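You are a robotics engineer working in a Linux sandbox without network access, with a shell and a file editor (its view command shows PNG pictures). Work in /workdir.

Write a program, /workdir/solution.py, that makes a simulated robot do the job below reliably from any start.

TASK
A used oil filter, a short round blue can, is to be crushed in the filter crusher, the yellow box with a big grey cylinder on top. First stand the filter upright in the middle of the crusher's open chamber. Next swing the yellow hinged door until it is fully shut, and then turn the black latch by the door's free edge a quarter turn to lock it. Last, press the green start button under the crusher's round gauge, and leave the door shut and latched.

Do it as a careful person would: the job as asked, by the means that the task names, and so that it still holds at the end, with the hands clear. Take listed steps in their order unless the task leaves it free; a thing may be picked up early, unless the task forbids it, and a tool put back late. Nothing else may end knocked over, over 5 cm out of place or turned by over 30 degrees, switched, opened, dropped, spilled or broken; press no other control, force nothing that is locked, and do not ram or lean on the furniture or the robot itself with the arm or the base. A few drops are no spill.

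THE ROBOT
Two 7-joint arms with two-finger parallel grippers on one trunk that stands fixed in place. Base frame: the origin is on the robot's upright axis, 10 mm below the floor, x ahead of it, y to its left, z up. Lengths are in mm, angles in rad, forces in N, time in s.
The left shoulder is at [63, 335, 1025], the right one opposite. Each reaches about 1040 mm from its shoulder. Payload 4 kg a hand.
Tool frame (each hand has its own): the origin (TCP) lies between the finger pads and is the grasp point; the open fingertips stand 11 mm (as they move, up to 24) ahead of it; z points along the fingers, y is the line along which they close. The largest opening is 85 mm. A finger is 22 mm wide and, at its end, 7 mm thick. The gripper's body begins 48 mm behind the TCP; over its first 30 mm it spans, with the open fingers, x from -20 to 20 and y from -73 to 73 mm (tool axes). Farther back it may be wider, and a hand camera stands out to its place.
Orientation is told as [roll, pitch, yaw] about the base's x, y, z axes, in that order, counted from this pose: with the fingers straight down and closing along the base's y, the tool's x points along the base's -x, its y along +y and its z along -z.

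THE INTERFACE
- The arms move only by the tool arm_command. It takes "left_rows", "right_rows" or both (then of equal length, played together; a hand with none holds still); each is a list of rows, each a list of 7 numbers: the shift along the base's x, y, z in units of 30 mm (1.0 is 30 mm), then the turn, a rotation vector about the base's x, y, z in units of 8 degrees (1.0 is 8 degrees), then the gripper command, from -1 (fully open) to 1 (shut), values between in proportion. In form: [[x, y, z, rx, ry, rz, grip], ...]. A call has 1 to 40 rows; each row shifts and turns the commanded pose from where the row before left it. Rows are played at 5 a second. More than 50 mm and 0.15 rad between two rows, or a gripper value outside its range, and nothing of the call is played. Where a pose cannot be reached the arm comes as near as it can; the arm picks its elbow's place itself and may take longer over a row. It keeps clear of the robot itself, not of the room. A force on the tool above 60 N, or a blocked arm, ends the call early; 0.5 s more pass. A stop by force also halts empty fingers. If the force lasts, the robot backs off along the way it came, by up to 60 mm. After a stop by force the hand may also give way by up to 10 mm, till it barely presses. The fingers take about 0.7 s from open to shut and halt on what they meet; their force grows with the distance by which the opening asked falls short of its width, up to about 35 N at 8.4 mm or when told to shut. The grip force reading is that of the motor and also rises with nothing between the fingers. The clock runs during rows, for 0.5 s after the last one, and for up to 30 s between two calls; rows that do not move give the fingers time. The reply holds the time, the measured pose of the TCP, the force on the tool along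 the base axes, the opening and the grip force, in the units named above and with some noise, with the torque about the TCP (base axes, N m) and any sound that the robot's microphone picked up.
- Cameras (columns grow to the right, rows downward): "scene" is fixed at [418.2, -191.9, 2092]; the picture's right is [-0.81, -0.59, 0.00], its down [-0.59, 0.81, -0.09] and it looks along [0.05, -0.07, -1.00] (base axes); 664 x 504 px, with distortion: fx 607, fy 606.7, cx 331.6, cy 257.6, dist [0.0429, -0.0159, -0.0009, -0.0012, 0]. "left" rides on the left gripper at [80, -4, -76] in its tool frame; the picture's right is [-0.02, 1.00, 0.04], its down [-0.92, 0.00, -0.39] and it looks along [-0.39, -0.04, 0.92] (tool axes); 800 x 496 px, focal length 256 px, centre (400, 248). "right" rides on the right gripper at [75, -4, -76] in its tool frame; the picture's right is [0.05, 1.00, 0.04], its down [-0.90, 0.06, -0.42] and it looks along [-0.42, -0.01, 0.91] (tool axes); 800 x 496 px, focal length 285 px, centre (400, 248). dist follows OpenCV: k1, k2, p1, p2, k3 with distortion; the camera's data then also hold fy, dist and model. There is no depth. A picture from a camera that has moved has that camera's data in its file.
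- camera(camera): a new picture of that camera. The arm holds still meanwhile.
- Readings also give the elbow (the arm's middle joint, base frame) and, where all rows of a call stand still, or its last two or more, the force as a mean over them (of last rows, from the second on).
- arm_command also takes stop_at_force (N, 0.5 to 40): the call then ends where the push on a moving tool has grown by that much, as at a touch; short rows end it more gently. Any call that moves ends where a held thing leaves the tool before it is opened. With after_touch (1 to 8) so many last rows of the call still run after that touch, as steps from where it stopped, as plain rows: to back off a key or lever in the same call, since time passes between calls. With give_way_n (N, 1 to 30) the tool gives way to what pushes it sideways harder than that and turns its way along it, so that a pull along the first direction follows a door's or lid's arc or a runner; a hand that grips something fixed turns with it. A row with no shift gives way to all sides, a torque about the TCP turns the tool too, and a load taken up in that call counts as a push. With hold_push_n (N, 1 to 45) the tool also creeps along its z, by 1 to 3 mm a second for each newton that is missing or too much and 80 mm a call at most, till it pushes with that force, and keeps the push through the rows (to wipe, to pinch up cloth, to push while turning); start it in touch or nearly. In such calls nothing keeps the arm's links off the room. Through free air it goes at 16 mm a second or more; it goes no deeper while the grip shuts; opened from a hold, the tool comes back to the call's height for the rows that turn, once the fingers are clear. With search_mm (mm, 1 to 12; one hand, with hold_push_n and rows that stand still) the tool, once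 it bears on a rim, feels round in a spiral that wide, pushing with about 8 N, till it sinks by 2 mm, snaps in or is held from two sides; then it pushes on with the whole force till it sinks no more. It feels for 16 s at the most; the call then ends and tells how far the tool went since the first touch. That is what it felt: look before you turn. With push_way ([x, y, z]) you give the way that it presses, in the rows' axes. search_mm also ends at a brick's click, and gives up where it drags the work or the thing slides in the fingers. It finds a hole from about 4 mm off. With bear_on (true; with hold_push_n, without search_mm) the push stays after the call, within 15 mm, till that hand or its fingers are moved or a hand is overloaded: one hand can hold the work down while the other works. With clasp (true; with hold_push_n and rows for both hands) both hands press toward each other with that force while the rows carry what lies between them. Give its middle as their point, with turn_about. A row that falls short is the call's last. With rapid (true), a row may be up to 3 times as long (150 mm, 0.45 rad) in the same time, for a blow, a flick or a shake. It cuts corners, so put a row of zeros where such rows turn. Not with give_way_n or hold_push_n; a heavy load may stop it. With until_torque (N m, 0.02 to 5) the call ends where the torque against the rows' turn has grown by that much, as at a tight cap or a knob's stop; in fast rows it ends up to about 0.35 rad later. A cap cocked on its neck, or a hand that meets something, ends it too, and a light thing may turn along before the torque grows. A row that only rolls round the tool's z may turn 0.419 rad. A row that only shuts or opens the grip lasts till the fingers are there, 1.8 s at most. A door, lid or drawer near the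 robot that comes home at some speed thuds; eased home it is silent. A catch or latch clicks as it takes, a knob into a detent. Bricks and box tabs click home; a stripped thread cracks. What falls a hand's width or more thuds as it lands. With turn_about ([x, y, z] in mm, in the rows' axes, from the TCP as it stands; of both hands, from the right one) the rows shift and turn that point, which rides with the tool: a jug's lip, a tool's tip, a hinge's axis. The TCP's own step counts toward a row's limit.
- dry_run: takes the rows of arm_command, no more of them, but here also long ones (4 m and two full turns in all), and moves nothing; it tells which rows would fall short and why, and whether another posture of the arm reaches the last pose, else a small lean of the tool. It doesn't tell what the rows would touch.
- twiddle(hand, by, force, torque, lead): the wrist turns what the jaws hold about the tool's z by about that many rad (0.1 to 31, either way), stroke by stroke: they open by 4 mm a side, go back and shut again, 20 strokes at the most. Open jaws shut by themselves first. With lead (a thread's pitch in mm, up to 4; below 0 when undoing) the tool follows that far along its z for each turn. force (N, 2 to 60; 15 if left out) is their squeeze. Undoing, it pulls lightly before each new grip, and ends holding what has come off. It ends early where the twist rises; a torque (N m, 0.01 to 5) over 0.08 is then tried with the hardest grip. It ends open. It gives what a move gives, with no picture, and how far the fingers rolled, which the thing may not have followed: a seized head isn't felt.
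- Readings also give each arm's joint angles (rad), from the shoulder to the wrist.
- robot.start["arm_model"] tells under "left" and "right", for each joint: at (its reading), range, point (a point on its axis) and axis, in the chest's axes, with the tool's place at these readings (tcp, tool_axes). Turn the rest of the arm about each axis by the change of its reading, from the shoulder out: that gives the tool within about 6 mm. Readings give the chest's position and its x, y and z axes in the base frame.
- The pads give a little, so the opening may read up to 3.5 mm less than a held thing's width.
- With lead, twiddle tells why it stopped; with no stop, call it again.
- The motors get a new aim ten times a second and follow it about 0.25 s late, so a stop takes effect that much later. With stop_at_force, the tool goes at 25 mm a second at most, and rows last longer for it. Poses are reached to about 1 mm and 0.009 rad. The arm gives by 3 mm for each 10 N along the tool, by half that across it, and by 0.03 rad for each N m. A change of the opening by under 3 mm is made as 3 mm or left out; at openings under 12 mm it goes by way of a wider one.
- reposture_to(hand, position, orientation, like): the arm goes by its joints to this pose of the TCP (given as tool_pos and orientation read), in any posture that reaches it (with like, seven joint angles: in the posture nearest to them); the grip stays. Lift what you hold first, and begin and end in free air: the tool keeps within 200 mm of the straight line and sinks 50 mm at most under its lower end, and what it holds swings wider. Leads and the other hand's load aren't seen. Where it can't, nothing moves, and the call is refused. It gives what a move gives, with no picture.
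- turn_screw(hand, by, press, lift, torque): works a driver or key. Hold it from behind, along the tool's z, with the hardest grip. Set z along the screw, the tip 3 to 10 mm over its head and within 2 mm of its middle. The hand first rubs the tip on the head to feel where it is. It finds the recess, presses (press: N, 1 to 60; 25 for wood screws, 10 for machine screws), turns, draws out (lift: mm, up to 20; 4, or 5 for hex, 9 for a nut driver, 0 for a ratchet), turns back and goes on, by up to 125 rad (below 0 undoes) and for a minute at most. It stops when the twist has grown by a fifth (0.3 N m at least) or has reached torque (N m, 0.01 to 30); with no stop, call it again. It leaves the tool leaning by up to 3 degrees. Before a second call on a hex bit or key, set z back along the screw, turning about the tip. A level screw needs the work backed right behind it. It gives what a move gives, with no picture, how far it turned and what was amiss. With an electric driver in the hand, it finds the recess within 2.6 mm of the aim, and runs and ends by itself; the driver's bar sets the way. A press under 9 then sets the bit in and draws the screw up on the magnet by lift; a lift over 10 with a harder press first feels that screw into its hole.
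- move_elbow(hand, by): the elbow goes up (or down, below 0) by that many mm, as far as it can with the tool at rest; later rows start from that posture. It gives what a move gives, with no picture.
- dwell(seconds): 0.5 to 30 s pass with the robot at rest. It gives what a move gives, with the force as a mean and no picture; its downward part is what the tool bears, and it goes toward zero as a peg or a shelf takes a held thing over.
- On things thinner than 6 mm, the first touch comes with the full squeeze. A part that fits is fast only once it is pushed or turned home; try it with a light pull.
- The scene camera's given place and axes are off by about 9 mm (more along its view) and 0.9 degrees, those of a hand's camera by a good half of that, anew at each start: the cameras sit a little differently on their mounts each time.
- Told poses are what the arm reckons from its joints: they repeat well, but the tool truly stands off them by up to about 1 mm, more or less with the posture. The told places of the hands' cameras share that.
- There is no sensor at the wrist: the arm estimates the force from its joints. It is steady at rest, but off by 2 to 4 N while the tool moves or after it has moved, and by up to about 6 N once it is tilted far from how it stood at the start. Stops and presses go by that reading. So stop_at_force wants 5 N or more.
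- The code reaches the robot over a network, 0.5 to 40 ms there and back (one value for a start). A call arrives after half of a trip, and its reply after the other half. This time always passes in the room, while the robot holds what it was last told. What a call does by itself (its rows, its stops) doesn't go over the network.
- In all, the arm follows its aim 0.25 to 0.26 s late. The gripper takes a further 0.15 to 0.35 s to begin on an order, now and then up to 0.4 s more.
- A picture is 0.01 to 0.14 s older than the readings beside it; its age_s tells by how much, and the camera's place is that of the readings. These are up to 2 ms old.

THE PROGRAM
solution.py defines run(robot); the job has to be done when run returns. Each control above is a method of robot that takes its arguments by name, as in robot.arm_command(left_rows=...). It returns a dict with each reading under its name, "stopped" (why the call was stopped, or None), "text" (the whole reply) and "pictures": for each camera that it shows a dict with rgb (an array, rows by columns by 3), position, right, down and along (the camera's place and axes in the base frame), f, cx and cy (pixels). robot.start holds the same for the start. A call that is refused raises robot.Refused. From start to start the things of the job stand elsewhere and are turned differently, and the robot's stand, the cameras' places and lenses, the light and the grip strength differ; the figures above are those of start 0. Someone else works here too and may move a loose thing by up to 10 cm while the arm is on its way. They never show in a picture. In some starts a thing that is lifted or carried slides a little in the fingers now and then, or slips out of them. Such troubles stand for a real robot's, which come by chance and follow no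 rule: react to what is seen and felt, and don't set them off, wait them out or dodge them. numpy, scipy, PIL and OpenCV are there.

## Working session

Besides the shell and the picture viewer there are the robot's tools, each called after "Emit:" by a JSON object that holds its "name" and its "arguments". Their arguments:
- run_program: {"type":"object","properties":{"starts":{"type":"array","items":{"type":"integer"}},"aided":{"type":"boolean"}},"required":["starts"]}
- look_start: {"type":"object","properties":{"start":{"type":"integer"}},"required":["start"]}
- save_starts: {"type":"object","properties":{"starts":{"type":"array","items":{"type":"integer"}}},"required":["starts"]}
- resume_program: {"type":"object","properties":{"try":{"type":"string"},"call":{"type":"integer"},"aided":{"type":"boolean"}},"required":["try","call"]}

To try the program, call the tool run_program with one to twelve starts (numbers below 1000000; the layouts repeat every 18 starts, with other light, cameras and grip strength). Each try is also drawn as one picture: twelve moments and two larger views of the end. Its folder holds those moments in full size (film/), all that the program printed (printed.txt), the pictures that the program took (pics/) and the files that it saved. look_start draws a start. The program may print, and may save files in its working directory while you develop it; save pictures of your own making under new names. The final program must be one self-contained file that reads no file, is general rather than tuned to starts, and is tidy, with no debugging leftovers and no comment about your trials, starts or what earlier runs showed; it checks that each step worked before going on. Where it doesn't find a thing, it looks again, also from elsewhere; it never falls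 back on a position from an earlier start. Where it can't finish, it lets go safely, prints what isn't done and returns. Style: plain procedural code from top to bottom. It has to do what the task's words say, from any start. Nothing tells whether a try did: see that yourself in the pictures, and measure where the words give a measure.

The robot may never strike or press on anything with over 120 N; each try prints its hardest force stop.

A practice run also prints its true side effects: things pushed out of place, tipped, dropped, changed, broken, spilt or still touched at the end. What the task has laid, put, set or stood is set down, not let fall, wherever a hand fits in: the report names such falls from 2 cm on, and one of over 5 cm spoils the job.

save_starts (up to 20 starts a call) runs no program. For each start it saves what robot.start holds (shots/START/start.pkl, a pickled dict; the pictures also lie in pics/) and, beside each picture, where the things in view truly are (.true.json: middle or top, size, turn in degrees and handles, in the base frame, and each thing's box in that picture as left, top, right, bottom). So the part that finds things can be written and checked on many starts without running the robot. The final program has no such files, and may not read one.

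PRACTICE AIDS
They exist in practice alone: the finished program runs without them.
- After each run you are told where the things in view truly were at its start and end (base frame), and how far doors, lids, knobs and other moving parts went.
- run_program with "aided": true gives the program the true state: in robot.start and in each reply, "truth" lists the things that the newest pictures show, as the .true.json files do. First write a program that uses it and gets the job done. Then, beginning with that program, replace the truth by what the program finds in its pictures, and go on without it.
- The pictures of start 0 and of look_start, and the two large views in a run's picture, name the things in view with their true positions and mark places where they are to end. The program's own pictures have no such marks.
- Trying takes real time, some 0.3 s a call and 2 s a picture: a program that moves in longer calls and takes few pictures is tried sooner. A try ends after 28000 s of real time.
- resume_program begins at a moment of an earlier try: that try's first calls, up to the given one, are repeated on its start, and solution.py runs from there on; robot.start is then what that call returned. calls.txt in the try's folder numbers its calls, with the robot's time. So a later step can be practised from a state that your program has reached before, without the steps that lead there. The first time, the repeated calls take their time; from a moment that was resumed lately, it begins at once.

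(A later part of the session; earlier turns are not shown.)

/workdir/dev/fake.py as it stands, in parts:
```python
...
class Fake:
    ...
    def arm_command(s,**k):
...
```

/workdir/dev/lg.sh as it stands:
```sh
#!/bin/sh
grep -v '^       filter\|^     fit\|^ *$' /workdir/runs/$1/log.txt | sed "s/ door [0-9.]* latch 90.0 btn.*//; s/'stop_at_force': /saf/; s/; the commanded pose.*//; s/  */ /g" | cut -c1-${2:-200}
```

Emit:
{"name": "run_program", "arguments": {"starts": [100,112,113,114,115,116,117]}}

```text
start 100: the program ran to its end; ended at 172 s after 84 calls; force stops 0; side effects: none; picture: runs/019_start100/film.png
truly, at the start (base frame, mm): used oil filter middle [645.0, -119.0, 900.0], turned -61.0 degrees; filter crusher chamber top [924.0, -33.0, 905.0], turned -85.0 degrees; filter crusher door middle [659.0, 54.0, 997.0], turned to 94.4 degrees (shut 0.0, open 110.0); filter crusher door latch middle [780.0, -174.0, 1096.0], turned to 90.0 degrees (shut 0.0, open 90.0); filter crusher start button middle [811.0, -199.0, 945.0], slid to -0.0 (shut 0.0, open 5.0); filter dome middle [645.0, -119.0, 939.0], slid to 0.0 (shut 0.0, open 38.0)
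truly, at the end (base frame, mm): used oil filter middle [924.0, -35.0, 930.0], turned -61.0 degrees; filter crusher chamber top [924.0, -33.0, 905.0], turned -85.0 degrees; filter crusher door middle [791.0, -49.0, 997.0], turned to -0.0 degrees (shut 0.0, open 110.0); filter crusher door latch middle [780.0, -168.0, 1091.0], turned to 0.7 degrees (shut 0.0, open 90.0); filter crusher start button middle [811.0, -199.0, 945.0], slid to -0.0 (shut 0.0, open 5.0); oil filter crusher gauge needle middle [794.0, -194.0, 1019.0], turned to 0.0 degrees (shut 0.0, open 270.0); filter dome middle [924.0, -35.0, 931.0], slid to 38.0 (shut 0.0, open 38.0)
truly, parts that move: filter crusher door turns from 0 (shut) to 110 (open) degrees: 94.4 at the start, -0 to 94.4 on the way, -0 at the end; filter crusher door latch turns from 0 (shut) to 90 (open) degrees: 90 at the start, 0.7 to 90 on the way, 0.7 at the end; filter crusher start button slides from 0 (shut) to 5 (open) mm: -0 at the start, -0 to 4 on the way, -0 at the end; filter dome slides from 0 (shut) to 38 (open) mm: 0 at the start, 0 to 38 on the way, 38 at the end; oil filter crusher gauge needle turns from 0 (shut) to 270 (open) degrees: -0 at the start, -0 to 168 on the way, 0 at the end; crusher ram slides from 0 (shut) to 85 (open) mm: 0.1 at the start, 0.1 to 79.6 on the way, 0.1 at the end
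Done: the filter is in the chamber, the door is shut and latched, and the crusher was started.
seen [-284.8 -61.2 15.  0.  0. ] [-285.3 -60.7 15.  0.  0. ] [-285.6 -60.9 15.  0.  0. ] [-0.1 -0.9 45.] |   needle 171.0   needle 0.0 ['  door_angle -0.75 0.56']

start 112: the program ran to its end; ended at 225 s after 105 calls; force stops 0; side effects: none; picture: runs/019_start112/film.png
truly, at the start (base frame, mm): used oil filter middle [514.0, -206.0, 900.0], turned 110.0 degrees; filter crusher chamber top [866.0, -81.0, 905.0], turned -89.0 degrees; filter crusher door middle [610.0, 46.0, 998.0], turned to 105.2 degrees (shut 0.0, open 110.0); filter crusher door latch middle [713.0, -211.0, 1096.0], turned to 90.0 degrees (shut 0.0, open 90.0); filter crusher start button middle [742.0, -239.0, 945.0], slid to -0.0 (shut 0.0, open 5.0); filter dome middle [514.0, -206.0, 939.0], slid to 0.0 (shut 0.0, open 38.0); oil filter crusher gauge needle middle [725.0, -233.0, 1019.0], turned to -0.0 degrees (shut 0.0, open 270.0)
truly, at the end (base frame, mm): used oil filter middle [866.0, -83.0, 930.0], turned 130.0 degrees; filter crusher chamber top [866.0, -81.0, 905.0], turned -89.0 degrees; filter crusher door middle [733.0, -88.0, 998.0], turned to -0.0 degrees (shut 0.0, open 110.0); filter crusher door latch middle [713.0, -206.0, 1091.0], turned to 0.0 degrees (shut 0.0, open 90.0); filter crusher start button middle [742.0, -239.0, 945.0], slid to -0.0 (shut 0.0, open 5.0); oil filter crusher gauge needle middle [725.0, -233.0, 1019.0], turned to 0.0 degrees (shut 0.0, open 270.0); crusher ram middle [866.0, -81.0, 1086.0], slid to 0.1 (shut 0.0, open 85.0); filter dome middle [866.0, -83.0, 931.0], slid to 38.0 (shut 0.0, open 38.0)
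truly, parts that move: filter crusher door turns from 0 (shut) to 110 (open) degrees: 105.2 at the start, -0 to 105.2 on the way, -0 at the end; filter crusher door latch turns from 0 (shut) to 90 (open) degrees: 90 at the start, -0 to 90 on the way, 0 at the end; filter crusher start button slides from 0 (shut) to 5 (open) mm: -0 at the start, -0 to 5 on the way, -0 at the end; filter dome slides from 0 (shut) to 38 (open) mm: 0 at the start, 0 to 38 on the way, 38 at the end; oil filter crusher gauge needle turns from 0 (shut) to 270 (open) degrees: -0 at the start, -0 to 168 on the way, 0 at the end; crusher ram slides from 0 (shut) to 85 (open) mm: 0.1 at the start, 0.1 to 79.6 on the way, 0.1 at the end
Done: the filter is in the chamber, the door is shut and latched, and the crusher was started.
seen [-353.8 -118.8 15.  0.  0. ] [-352.6 -119.5 15.  0.  0. ] [-352.4 -119.4 15.  0.  0. ] [-179.9 0.6 15.  0.  0. ] [-180.2 0.6 15.  0.  0. ] [-179.5 0.8 15.  0.  0. ] [-0.8 -1.3 45.] |   needle 168.0   needle 0.0 ['  door_angle 0.0 0.54']

start 113: the program ran to its end; ended at 195 s after 89 calls; force stops 0; side effects: none; picture: runs/019_start113/film.png
truly, at the start (base frame, mm): used oil filter middle [510.0, 38.0, 906.0], turned -163.0 degrees; filter crusher chamber top [875.0, -35.0, 911.0], turned -88.0 degrees; filter crusher door middle [619.0, 96.0, 1003.0], turned to 108.7 degrees (shut 0.0, open 110.0); filter crusher door latch middle [723.0, -167.0, 1102.0], turned to 90.0 degrees (shut 0.0, open 90.0); filter crusher start button middle [753.0, -194.0, 951.0], slid to -0.0 (shut 0.0, open 5.0); filter dome middle [510.0, 38.0, 945.0], slid to 0.0 (shut 0.0, open 38.0)
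truly, at the end (base frame, mm): used oil filter middle [876.0, -36.0, 936.0], turned -164.0 degrees; filter crusher chamber top [875.0, -35.0, 911.0], turned -88.0 degrees; filter crusher door middle [742.0, -43.0, 1003.0], turned to -0.0 degrees (shut 0.0, open 110.0); filter crusher door latch middle [723.0, -162.0, 1097.0], turned to -0.0 degrees (shut 0.0, open 90.0); filter crusher start button middle [753.0, -194.0, 951.0], slid to -0.0 (shut 0.0, open 5.0); oil filter crusher gauge needle middle [736.0, -189.0, 1025.0], turned to 0.0 degrees (shut 0.0, open 270.0); crusher ram middle [875.0, -35.0, 1092.0], slid to 0.1 (shut 0.0, open 85.0); filter dome middle [876.0, -36.0, 937.0], slid to 38.0 (shut 0.0, open 38.0)
truly, parts that move: filter crusher door turns from 0 (shut) to 110 (open) degrees: 108.7 at the start, -0 to 108.7 on the way, -0 at the end; filter crusher door latch turns from 0 (shut) to 90 (open) degrees: 90 at the start, -0 to 90 on the way, -0 at the end; filter crusher start button slides from 0 (shut) to 5 (open) mm: -0 at the start, -0 to 5 on the way, -0 at the end; filter dome slides from 0 (shut) to 38 (open) mm: 0 at the start, 0 to 38 on the way, 38 at the end; oil filter crusher gauge needle turns from 0 (shut) to 270 (open) degrees: -0 at the start, -0 to 168 on the way, 0 at the end; crusher ram slides from 0 (shut) to 85 (open) mm: 0.1 at the start, 0.1 to 79.6 on the way, 0.1 at the end
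Done: the filter is in the chamber, the door is shut and latched, and the crusher was started.
seen [-361.9 85.5 15.  0.  0. ] [-362.8 85.3 15.  0.  0. ] [-362.9 85.1 15.  0.  0. ] [ 0.7 0.3 45.] |   needle 168.0   needle 0.0 ['  door_angle -0.5 0.52']

start 114: the program ran to its end; ended at 188 s after 87 calls; force stops 0; side effects: none; picture: runs/019_start114/film.png
truly, at the start (base frame, mm): used oil filter middle [450.0, -216.0, 915.0], turned 0.0 degrees; filter crusher chamber top [822.0, -174.0, 920.0], turned -96.0 degrees; filter crusher door middle [581.0, -34.0, 1012.0], turned to 95.0 degrees (shut 0.0, open 110.0); filter crusher door latch middle [653.0, -283.0, 1111.0], turned to 90.0 degrees (shut 0.0, open 90.0); filter crusher start button middle [678.0, -314.0, 960.0], slid to -0.0 (shut 0.0, open 5.0); filter dome middle [450.0, -216.0, 954.0], slid to 0.0 (shut 0.0, open 38.0); oil filter crusher gauge needle middle [662.0, -306.0, 1034.0], turned to -0.0 degrees (shut 0.0, open 270.0); crusher ram middle [822.0, -174.0, 1101.0], slid to 0.1 (shut 0.0, open 85.0)
truly, at the end (base frame, mm): used oil filter middle [821.0, -178.0, 945.0], turned 30.0 degrees; filter crusher chamber top [822.0, -174.0, 920.0], turned -96.0 degrees; filter crusher door middle [689.0, -163.0, 1012.0], turned to -0.0 degrees (shut 0.0, open 110.0); filter crusher door latch middle [653.0, -278.0, 1106.0], turned to -0.0 degrees (shut 0.0, open 90.0); filter crusher start button middle [678.0, -314.0, 960.0], slid to -0.0 (shut 0.0, open 5.0); oil filter crusher gauge needle middle [662.0, -306.0, 1034.0], turned to 0.0 degrees (shut 0.0, open 270.0); crusher ram middle [822.0, -174.0, 1101.0], slid to 0.1 (shut 0.0, open 85.0); filter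 dome middle [821.0, -178.0, 946.0], slid to 38.0 (shut 0.0, open 38.0)
truly, parts that move: filter crusher door turns from 0 (shut) to 110 (open) degrees: 95 at the start, -0 to 95 on the way, -0 at the end; filter crusher door latch turns from 0 (shut) to 90 (open) degrees: 90 at the start, -0 to 90 on the way, -0 at the end; filter crusher start button slides from 0 (shut) to 5 (open) mm: -0 at the start, -0 to 2.2 on the way, -0 at the end; filter dome slides from 0 (shut) to 38 (open) mm: 0 at the start, 0 to 38 on the way, 38 at the end; oil filter crusher gauge needle turns from 0 (shut) to 270 (open) degrees: -0 at the start, -0 to 168 on the way, 0 at the end; crusher ram slides from 0 (shut) to 85 (open) mm: 0.1 at the start, 0.1 to 79.6 on the way, 0.1 at the end
Done: the filter is in the chamber, the door is shut and latched, and the crusher was started.
seen [-365.3 -83.1 15.  0.  0. ] [-364.9 -83. 15.  0.  0. ] [-364.9 -83.1 15.  0.  0. ] [-0.8 -4.8 45.] |   needle 171.0   needle 0.0 ['  door_angle -0.5 0.56']

start 115: the program ran to its end; ended at 197 s after 92 calls; force stops 0; side effects: none; picture: runs/019_start115/film.png
truly, at the start (base frame, mm): used oil filter middle [326.0, -541.0, 896.0], turned -124.0 degrees; filter crusher chamber top [496.0, -774.0, 901.0], turned -140.0 degrees; filter crusher door middle [416.0, -506.0, 994.0], turned to 95.6 degrees (shut 0.0, open 110.0); filter crusher door latch middle [298.0, -738.0, 1093.0], turned to 90.0 degrees (shut 0.0, open 90.0); filter crusher start button middle [295.0, -778.0, 941.0], slid to -0.0 (shut 0.0, open 5.0); filter dome middle [326.0, -541.0, 936.0], slid to 0.0 (shut 0.0, open 38.0)
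truly, at the end (base frame, mm): used oil filter middle [496.0, -775.0, 926.0], turned 166.0 degrees; filter crusher chamber top [496.0, -774.0, 901.0], turned -140.0 degrees; filter crusher door middle [406.0, -676.0, 994.0], turned to -0.0 degrees (shut 0.0, open 110.0); filter crusher door latch middle [302.0, -735.0, 1087.0], turned to -0.0 degrees (shut 0.0, open 90.0); filter crusher start button middle [295.0, -778.0, 941.0], slid to -0.0 (shut 0.0, open 5.0); oil filter crusher gauge needle middle [289.0, -762.0, 1015.0], turned to 0.0 degrees (shut 0.0, open 270.0); filter dome middle [496.0, -775.0, 928.0], slid to 38.0 (shut 0.0, open 38.0)
truly, parts that move: filter crusher door turns from 0 (shut) to 110 (open) degrees: 95.6 at the start, -0 to 95.6 on the way, -0 at the end; filter crusher door latch turns from 0 (shut) to 90 (open) degrees: 90 at the start, -0 to 90 on the way, -0 at the end; filter crusher start button slides from 0 (shut) to 5 (open) mm: -0 at the start, -0 to 4.8 on the way, -0 at the end; filter dome slides from 0 (shut) to 38 (open) mm: 0 at the start, 0 to 38 on the way, 38 at the end; crusher ram slides from 0 (shut) to 85 (open) mm: 0.1 at the start, 0.1 to 64.9 on the way, 64.9 at the end; oil filter crusher gauge needle turns from 0 (shut) to 270 (open) degrees: -0 at the start, -0 to 165.7 on the way, 0 at the end
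Done: the filter is in the chamber, the door is shut and latched, and the crusher was started.
seen [-287.3 21.8 15.  0.  0. ] [-288.3 22.4 15.  0.  0. ] [-288.1 22.4 15.  0.  0. ] [-1.4 1.3 45.] |   needle 165.0   needle 0.0 ['  door_angle -0.75 0.58']

start 116: the program ran to its end; ended at 188 s after 82 calls; force stops 0; side effects: none; picture: runs/019_start116/film.png
truly, at the start (base frame, mm): used oil filter middle [490.0, 138.0, 901.0], turned -132.0 degrees; filter crusher chamber top [881.0, -25.0, 906.0], turned -87.0 degrees; filter crusher door middle [619.0, 81.0, 998.0], turned to 100.0 degrees (shut 0.0, open 110.0); filter crusher door latch middle [733.0, -161.0, 1097.0], turned to 90.0 degrees (shut 0.0, open 90.0); filter crusher start button middle [763.0, -187.0, 946.0], slid to -0.0 (shut 0.0, open 5.0); filter dome middle [490.0, 138.0, 940.0], slid to 0.0 (shut 0.0, open 38.0)
truly, at the end (base frame, mm): used oil filter middle [882.0, -26.0, 931.0], turned -132.0 degrees; filter crusher chamber top [881.0, -25.0, 906.0], turned -87.0 degrees; filter crusher door middle [748.0, -37.0, 998.0], turned to -0.0 degrees (shut 0.0, open 110.0); filter crusher door latch middle [733.0, -156.0, 1092.0], turned to -0.0 degrees (shut 0.0, open 90.0); filter crusher start button middle [763.0, -187.0, 946.0], slid to -0.0 (shut 0.0, open 5.0); oil filter crusher gauge needle middle [747.0, -182.0, 1020.0], turned to 0.0 degrees (shut 0.0, open 270.0); filter dome middle [882.0, -26.0, 932.0], slid to 38.0 (shut 0.0, open 38.0); screenwash jug middle [473.0, 626.0, 946.0], turned 158.0 degrees
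truly, parts that move: filter crusher door turns from 0 (shut) to 110 (open) degrees: 100 at the start, -0 to 100 on the way, -0 at the end; filter crusher door latch turns from 0 (shut) to 90 (open) degrees: 90 at the start, -0 to 90 on the way, -0 at the end; filter crusher start button slides from 0 (shut) to 5 (open) mm: -0 at the start, -0 to 5 on the way, -0 at the end; filter dome slides from 0 (shut) to 38 (open) mm: 0 at the start, 0 to 38 on the way, 38 at the end; oil filter crusher gauge needle turns from 0 (shut) to 270 (open) degrees: -0 at the start, -0 to 168 on the way, 0 at the end; crusher ram slides from 0 (shut) to 85 (open) mm: 0.1 at the start, 0.1 to 79.6 on the way, 0.1 at the end
Done: the filter is in the chamber, the door is shut and latched, and the crusher was started.
seen [-380.6 184.7 15.  0.  0. ] [-381.2 185.8 15.  0.  0. ] [-380.7 185.9 15.  0.  0. ] [ 0.5 -1.2 45.] |   needle 168.0   needle 0.0 ['  door_angle -0.5 0.59']

start 117: the program ran to its end; ended at 183 s after 85 calls; force stops 0; side effects: none; picture: runs/019_start117/film.png
truly, at the start (base frame, mm): used oil filter middle [536.0, -337.0, 912.0], turned 154.0 degrees; filter crusher chamber top [870.0, -127.0, 917.0], turned -91.0 degrees; filter crusher door middle [617.0, -6.0, 1010.0], turned to 96.7 degrees (shut 0.0, open 110.0); filter crusher door latch middle [712.0, -251.0, 1108.0], turned to 90.0 degrees (shut 0.0, open 90.0); filter crusher start button middle [740.0, -279.0, 957.0], slid to -0.0 (shut 0.0, open 5.0); filter dome middle [536.0, -337.0, 951.0], slid to 0.0 (shut 0.0, open 38.0); oil filter crusher gauge needle middle [724.0, -273.0, 1031.0], turned to -0.0 degrees (shut 0.0, open 270.0)
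truly, at the end (base frame, mm): used oil filter middle [870.0, -128.0, 942.0], turned -166.0 degrees; filter crusher chamber top [870.0, -127.0, 917.0], turned -91.0 degrees; filter crusher door middle [737.0, -128.0, 1010.0], turned to -0.0 degrees (shut 0.0, open 110.0); filter crusher door latch middle [712.0, -245.0, 1103.0], turned to -0.0 degrees (shut 0.0, open 90.0); filter crusher start button middle [740.0, -279.0, 957.0], slid to -0.0 (shut 0.0, open 5.0); oil filter crusher gauge needle middle [724.0, -273.0, 1031.0], turned to 0.0 degrees (shut 0.0, open 270.0); crusher ram middle [870.0, -127.0, 1098.0], slid to 0.1 (shut 0.0, open 85.0); filter dome middle [870.0, -128.0, 943.0], slid to 38.0 (shut 0.0, open 38.0)
truly, parts that move: filter crusher door turns from 0 (shut) to 110 (open) degrees: 96.7 at the start, -0 to 96.7 on the way, -0 at the end; filter crusher door latch turns from 0 (shut) to 90 (open) degrees: 90 at the start, -0 to 90 on the way, -0 at the end; filter crusher start button slides from 0 (shut) to 5 (open) mm: -0 at the start, -0 to 3.9 on the way, -0 at the end; filter dome slides from 0 (shut) to 38 (open) mm: 0 at the start, 0 to 38 on the way, 38 at the end; oil filter crusher gauge needle turns from 0 (shut) to 270 (open) degrees: -0 at the start, -0 to 168 on the way, 0 at the end; crusher ram slides from 0 (shut) to 85 (open) mm: 0.1 at the start, 0.1 to 79.6 on the way, 0.1 at the end
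Done: the filter is in the chamber, the door is shut and latched, and the crusher was started.
seen [-331.2 -216.4 15.  0.  0. ] [-330.1 -216.6 15.  0.  0. ] [-330.2 -217. 15.  0.  0. ] [-0.9 -0.1 45.] |   needle 168.0   needle 0.0 ['  door_angle -0.5 0.5']
```

```bash
cd /workdir && dev/lg.sh 019_start115 220 | tail -32; tail -15 runs/019_start115/calls.txt | cut -c1-200; echo; dev/lg.sh 019_start114 220 | tail -14;  tail -8 runs/019_start114/calls.txt | cut -c1-200; dev/lg.sh 019_start100 | grep -A7 'play 20'
```

```text
 play 13 {saf20} True t 83.4 [-176.6 11.2 62.5 44.7 10.2 0.1] w 75.7 F [-0.3 -2.6 -5.8] M [ 0.3 -0.1 -0.1]
 look 6 t 84.5 [-176.6 11. 62.1 44.7 10.2 0.2] q [-1.7 0.8 -0.2 2.4 1.4 -1.2 0.1]
 play 17 {saf12} True t 92.2 [-0.7 0.6 62.5 -0.2 10.1 0.1] w 75.7 F [-2.9 -1.5 -3.7] M [-0. -0.1 0. ]
 !! 95.0 ["stopped in row 11 (right hand): the force on the tool changed by as much as was asked
 play 22 {saf6} False t 95.0 [ 0.3 0.6 51.9 -0.1 9.9 0.1] w 75.7 F [-2.9 -0.8 -0.1] M [ 0. -0.1 0.1]
 play 3 {} True t 96.6 [-0.2 0.6 51.9 -0.1 9.9 0.1] w 85.0 F [-2.5 -1.3 -0.2] M [ 0.1 -0.1 0.1]
 play 34 {} True t 104.5 [-220.3 3. 113.6 60. 16.5 0. ] w 85.0 F [ 0.9 -2.8 -2.6] M [0.3 0.1 0.1]
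 look 7 t 105.6 [-220.3 3.4 114.6 60.2 16.4 0. ] q [-1.7 0.5 -0.2 2.2 1.9 -1.3 -0.4]
 seen [-1.4 1.3 45. 0. 0. ]
 play 3 {} True t 108.0 [-220.1 3.3 114.6 60.1 16.4 0. ] w 0.0 F [ 0.8 -3.1 -2.6] M [0.3 0. 0. ]
 play 37 {} True t 135.6 [-169.3 -73.3 198.7 -3. 76.5 0.5] w 0.0 F [-0.5 0.2 -0.3] M [0. 0. 0.1]
 !! 138.3 ['heard: click', "stopped in row 11 (right hand): the force on the tool changed by as much as was asked
 play 14 {saf10} False t 138.3 [-156.9 -73. 198.9 -2.8 76.8 0.7] w 0.0 F [-1.5 -0.4 0.3] M [0.2 0.1 0.2]
 play 5 {} True t 139.8 [-187.2 -73.1 243.9 -2.8 76.6 0.7] w 0.0 F [ 0.7 1.3 -0.4] M [-0. 0.1 0. ]
 play 3 {} True t 141.4 [-187.3 -73. 243.9 -2.8 76.6 0.7] w 24.2 F [ 0.5 1.1 -0.5] M [0. 0. 0.]
 play 4 {saf12} True t 152.9 [-181.3 -127. 195. 0.2 42. -179.6] w 24.2 F [-1.4 0.2 -0.2] M [ 0.1 -0.1 0.1]
 play 3 {} True t 154.4 [-181.4 -126.7 194.8 -0.2 41.9 179.7] w 9.0 F [ 0.1 -0.3 -0.5] M [ 0.1 -0.7 0.2]
 play 20 {} True t 159.0 [-181.3 -117.9 185.4 -41.9 -1. 89.6] w 9.4 F [-4.3 -3.1 0.8] M [ 1.5 -0.4 1.6]
 play 3 {} True t 160.5 [-181.3 -117.9 185.1 -41.8 -2.3 87.7] w 24.2 F [-3.8 0.1 0.4] M [ 0.3 -0.1 0.5]
 play 5 {} True t 162.0 [-214.5 -87.9 183.1 -41.8 -2.2 87.7] w 24.2 F [-3.6 0.8 -0.9] M [ 0.3 -0.3 0.3]
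 play 3 {} True t 163.6 [-214.5 -87.7 183.2 -41.8 -2.2 87.7] w 0.0 F [-3.2 0.4 -0.9] M [ 0.3 -0.3 0.3]
 play 8 {} True t 178.8 [-167.1 -162.9 37.7 30.1 15.2 -0.1] w 0.0 F [-2.5 -2. -1.8] M [ 0.1 -0.2 -0. ]
 !! 182.1 ['heard: click', "stopped in row 14 (right hand): the force on the tool changed by as much as was asked
 play 14 {saf15} False t 182.1 [-152.2 -162.8 37.4 30.1 15.1 -0. ] w 0.0 F [-4.3 -1.5 -0.8] M [ 0. -0.3 -0.1]
 play 8 {} True t 184.3 [-211. -189.6 107.3 30. 15.2 -0.1] w 0.0 F [ 0.2 -1.3 -2.9] M [ 0.2 -0.4 -0.1]
 look 8 t 185.4 [-210.9 -189.5 106.8 30. 15.1 -0. ] q [-2.5 0.7 -0.8 2.2 1.9 -0.9 -0.5]
 needle 165.0
 play 3 {} True t 189.9 [-287.4 -140.6 174.5 29.8 25.1 -0. ] w 85.0 F [ 0.1 -0.2 -1.6] M [ 0.2 -0. -0.1]
 look 9 t 196.6 [-287.4 -140.6 174.5 29.8 25.1 -0. ] q [-2.6 0.1 -0.6 2.3 2. -1.3 -0.8]
 needle 0.0
 door_angle -0.75 0.58
Done: the filter is in the chamber, the door is shut and latched, and the crusher was started.
78 168.3 s reposture_to
79 170.1 s reposture_to
80 172.3 s reposture_to
81 174.2 s reposture_to
82 176.6 s reposture_to
83 178.8 s arm_command
84 182.1 s arm_command
85 184.3 s arm_command
86 185.4 s dwell
87 185.4 s camera
88 187.8 s reposture_to
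89 189.9 s arm_command
90 195.4 s dwell
91 196.6 s dwell
92 196.6 s camera

 play 3 {} True t 158.7 [-182.4 -121.5 185.4 -19.7 -0.2 -90.7] w 23.5 F [ 2.2 -0.8 -0.1] M [ 0.1 0.2 -0.3]
 play 4 {} True t 160.0 [-225.7 -106.9 185. -19.7 -0.1 -90.7] w 23.5 F [ 3.5 -1.7 -1.7] M [ 0.2 -0. -0.2]
 play 3 {} True t 161.5 [-225.6 -106.8 184.9 -19.7 -0.2 -90.7] w 0.0 F [ 3.5 -1.7 -1.5] M [ 0.2 -0. -0.2]
 play 8 {} True t 170.0 [-168. -155.1 42.1 -10. 25. -0. ] w 0.0 F [-0. -1.4 -0.8] M [ 0.1 0.1 -0.1]
 !! 173.3 ['heard: click', "stopped in row 14 (right hand): the force on the tool changed by as much as was asked
 play 14 {saf15} False t 173.3 [-156.7 -155.2 42.4 -10. 25. -0.1] w 0.0 F [-4.7 -0.9 2.3] M [ 0.3 0.4 -0.1]
 play 8 {} True t 175.4 [-213.8 -145.7 120. -10. 25. -0. ] w 0.0 F [ 1.9 -1.6 -2.2] M [ 0.2 -0.1 -0.2]
 look 8 t 176.5 [-213.8 -145.7 119.6 -10. 25. -0. ] q [ 0.9 0.3 0.6 2.3 -0.9 -0.6 0.4]
 needle 171.0
 play 3 {} True t 181.0 [-311.7 -50.1 174.4 -0. 24.9 0.1] w 85.3 F [ 4.2 -0.9 -1.3] M [ 0.4 0.1 -0.2]
 look 9 t 187.6 [-311.7 -50.1 174.4 -0. 24.9 0.1] q [ 1.1 0. 0.3 2.3 -1.4 -0.8 0.9]
 needle 0.0
 door_angle -0.5 0.56
Done: the filter is in the chamber, the door is shut and latched, and the crusher was started.
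80 175.4 s arm_command
81 176.5 s dwell
82 176.6 s camera
83 178.8 s reposture_to
84 181.0 s arm_command
85 186.5 s dwell
86 187.6 s dwell
87 187.6 s camera
 play 20 {} True t 134.8 [-179.9 -126.5 185.4 -0.1 0.1 -91.5] w 11.9 F [0.9 1.1 1.1] M [ 0.6 0.1 -0.5]
 play 1 {} True t 136.2 [-179.9 -126.5 185.4 -0. 0.1 -93.6] w 11.9 F [-0.1 0. 1.3] M [ 0.3 0.2 -0.3]
 play 1 {} True t 137.0 [-179.9 -126.5 185.4 -0. 0.1 -95.4] w 12.5 F [ 3.5 -0. -2.6] M [ 0.5 -0.2 -0.3]
 play 1 {} True t 137.7 [-179.9 -126.5 185.4 -0.1 0.2 -97.3] w 12.8 F [-0.7 -1.3 -2. ] M [ 0.5 0.1 -0.1]
 play 1 {} True t 138.4 [-179.9 -126.4 185.4 -0.1 0.2 -99.4] w 12.8 F [ 1.3 -0.6 -2.9] M [ 0.6 -0.2 0.6]
 play 3 {} True t 141.1 [-180.1 -125.8 183.7 0. 0.2 -100.8] w 24.4 F [2.5 0.8 4.2] M [-0.2 0.4 -0.2]
 play 4 {} True t 142.6 [-224.9 -126.1 184. -0.1 0.2 -100.8] w 24.4 F [ 0.6 -1.3 -0.9] M [-0.2 -0.4 0.2]
 play 3 {} True t 144.1 [-224.9 -126.1 184.1 -0.1 0.2 -100.8] w 0.0 F [ 0.9 -1.4 -0.9] M [-0.2 -0.4 0.2]
```

View /workdir/runs/019_start115/film.png

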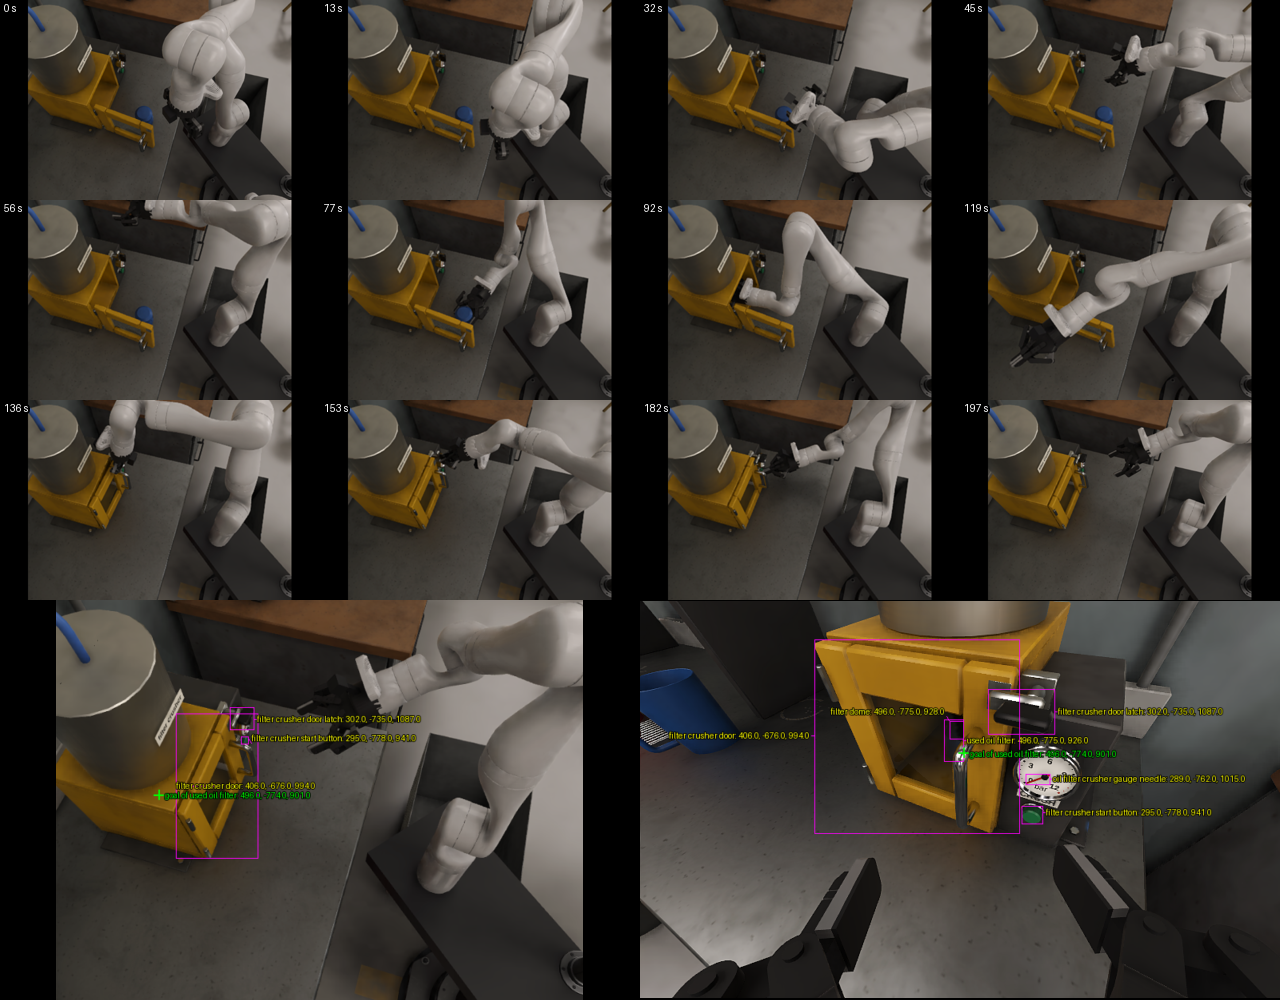

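```bash
cd /workdir && cat > solution.py <<'EOF'
import numpy as np
def run(robot):
    d=np.array([np.cos(np.radians(-50)),np.sin(np.radians(-50))]); n=np.array([-d[1],d[0]])
    for k in range(3):
        r=robot.arm_command(right_rows=[[*(n*0.3),-0.3,0,0,0,-1]]*3)
        r=robot.camera(camera="right")
        print(r["clock"],[t for t in r["truth"] if 'ram' in str(t.get('name',t))][:1])
EOF
```

```text
(no output)
```

Emit:
{"name": "resume_program", "arguments": {"try": "019_start115", "call": 92, "aided": true}}

```text
start 115: the program crashed; ended at 198 s after 2 calls; force stops 0; side effects: none; picture: runs/020_start115/film.png
truly, at the start (base frame, mm): used oil filter middle [326.0, -541.0, 896.0], turned -124.0 degrees; filter crusher chamber top [496.0, -774.0, 901.0], turned -140.0 degrees; filter crusher door middle [416.0, -506.0, 994.0], turned to 95.6 degrees (shut 0.0, open 110.0); filter crusher door latch middle [298.0, -738.0, 1093.0], turned to 90.0 degrees (shut 0.0, open 90.0); filter crusher start button middle [295.0, -778.0, 941.0], slid to -0.0 (shut 0.0, open 5.0); filter dome middle [326.0, -541.0, 936.0], slid to 0.0 (shut 0.0, open 38.0)
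truly, at the end (base frame, mm): used oil filter middle [496.0, -775.0, 926.0], turned 166.0 degrees; filter crusher chamber top [496.0, -774.0, 901.0], turned -140.0 degrees; filter crusher door middle [406.0, -676.0, 994.0], turned to -0.0 degrees (shut 0.0, open 110.0); filter crusher door latch middle [302.0, -735.0, 1087.0], turned to -0.0 degrees (shut 0.0, open 90.0); filter crusher start button middle [295.0, -778.0, 941.0], slid to -0.0 (shut 0.0, open 5.0); oil filter crusher gauge needle middle [289.0, -762.0, 1015.0], turned to 0.0 degrees (shut 0.0, open 270.0); filter dome middle [496.0, -775.0, 928.0], slid to 38.0 (shut 0.0, open 38.0)
truly, parts that move: filter crusher door turns from 0 (shut) to 110 (open) degrees: 95.6 at the start, -0 to 95.6 on the way, -0 at the end; filter crusher door latch turns from 0 (shut) to 90 (open) degrees: 90 at the start, -0 to 90 on the way, -0 at the end; filter crusher start button slides from 0 (shut) to 5 (open) mm: -0 at the start, -0 to 4.8 on the way, -0 at the end; filter dome slides from 0 (shut) to 38 (open) mm: 0 at the start, 0 to 38 on the way, 38 at the end; oil filter crusher gauge needle turns from 0 (shut) to 270 (open) degrees: -0 at the start, -0 to 168 on the way, 0 at the end; crusher ram slides from 0 (shut) to 85 (open) mm: 0.1 at the start, 0.1 to 79.6 on the way, 0.1 at the end
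Traceback (most recent call last):
  File "solution.py", line 7, in run
    print(r["clock"],[t for t in r["truth"] if 'ram' in str(t.get('name',t))][:1])
          ~^^^^^^^^^
KeyError: 'clock'
```

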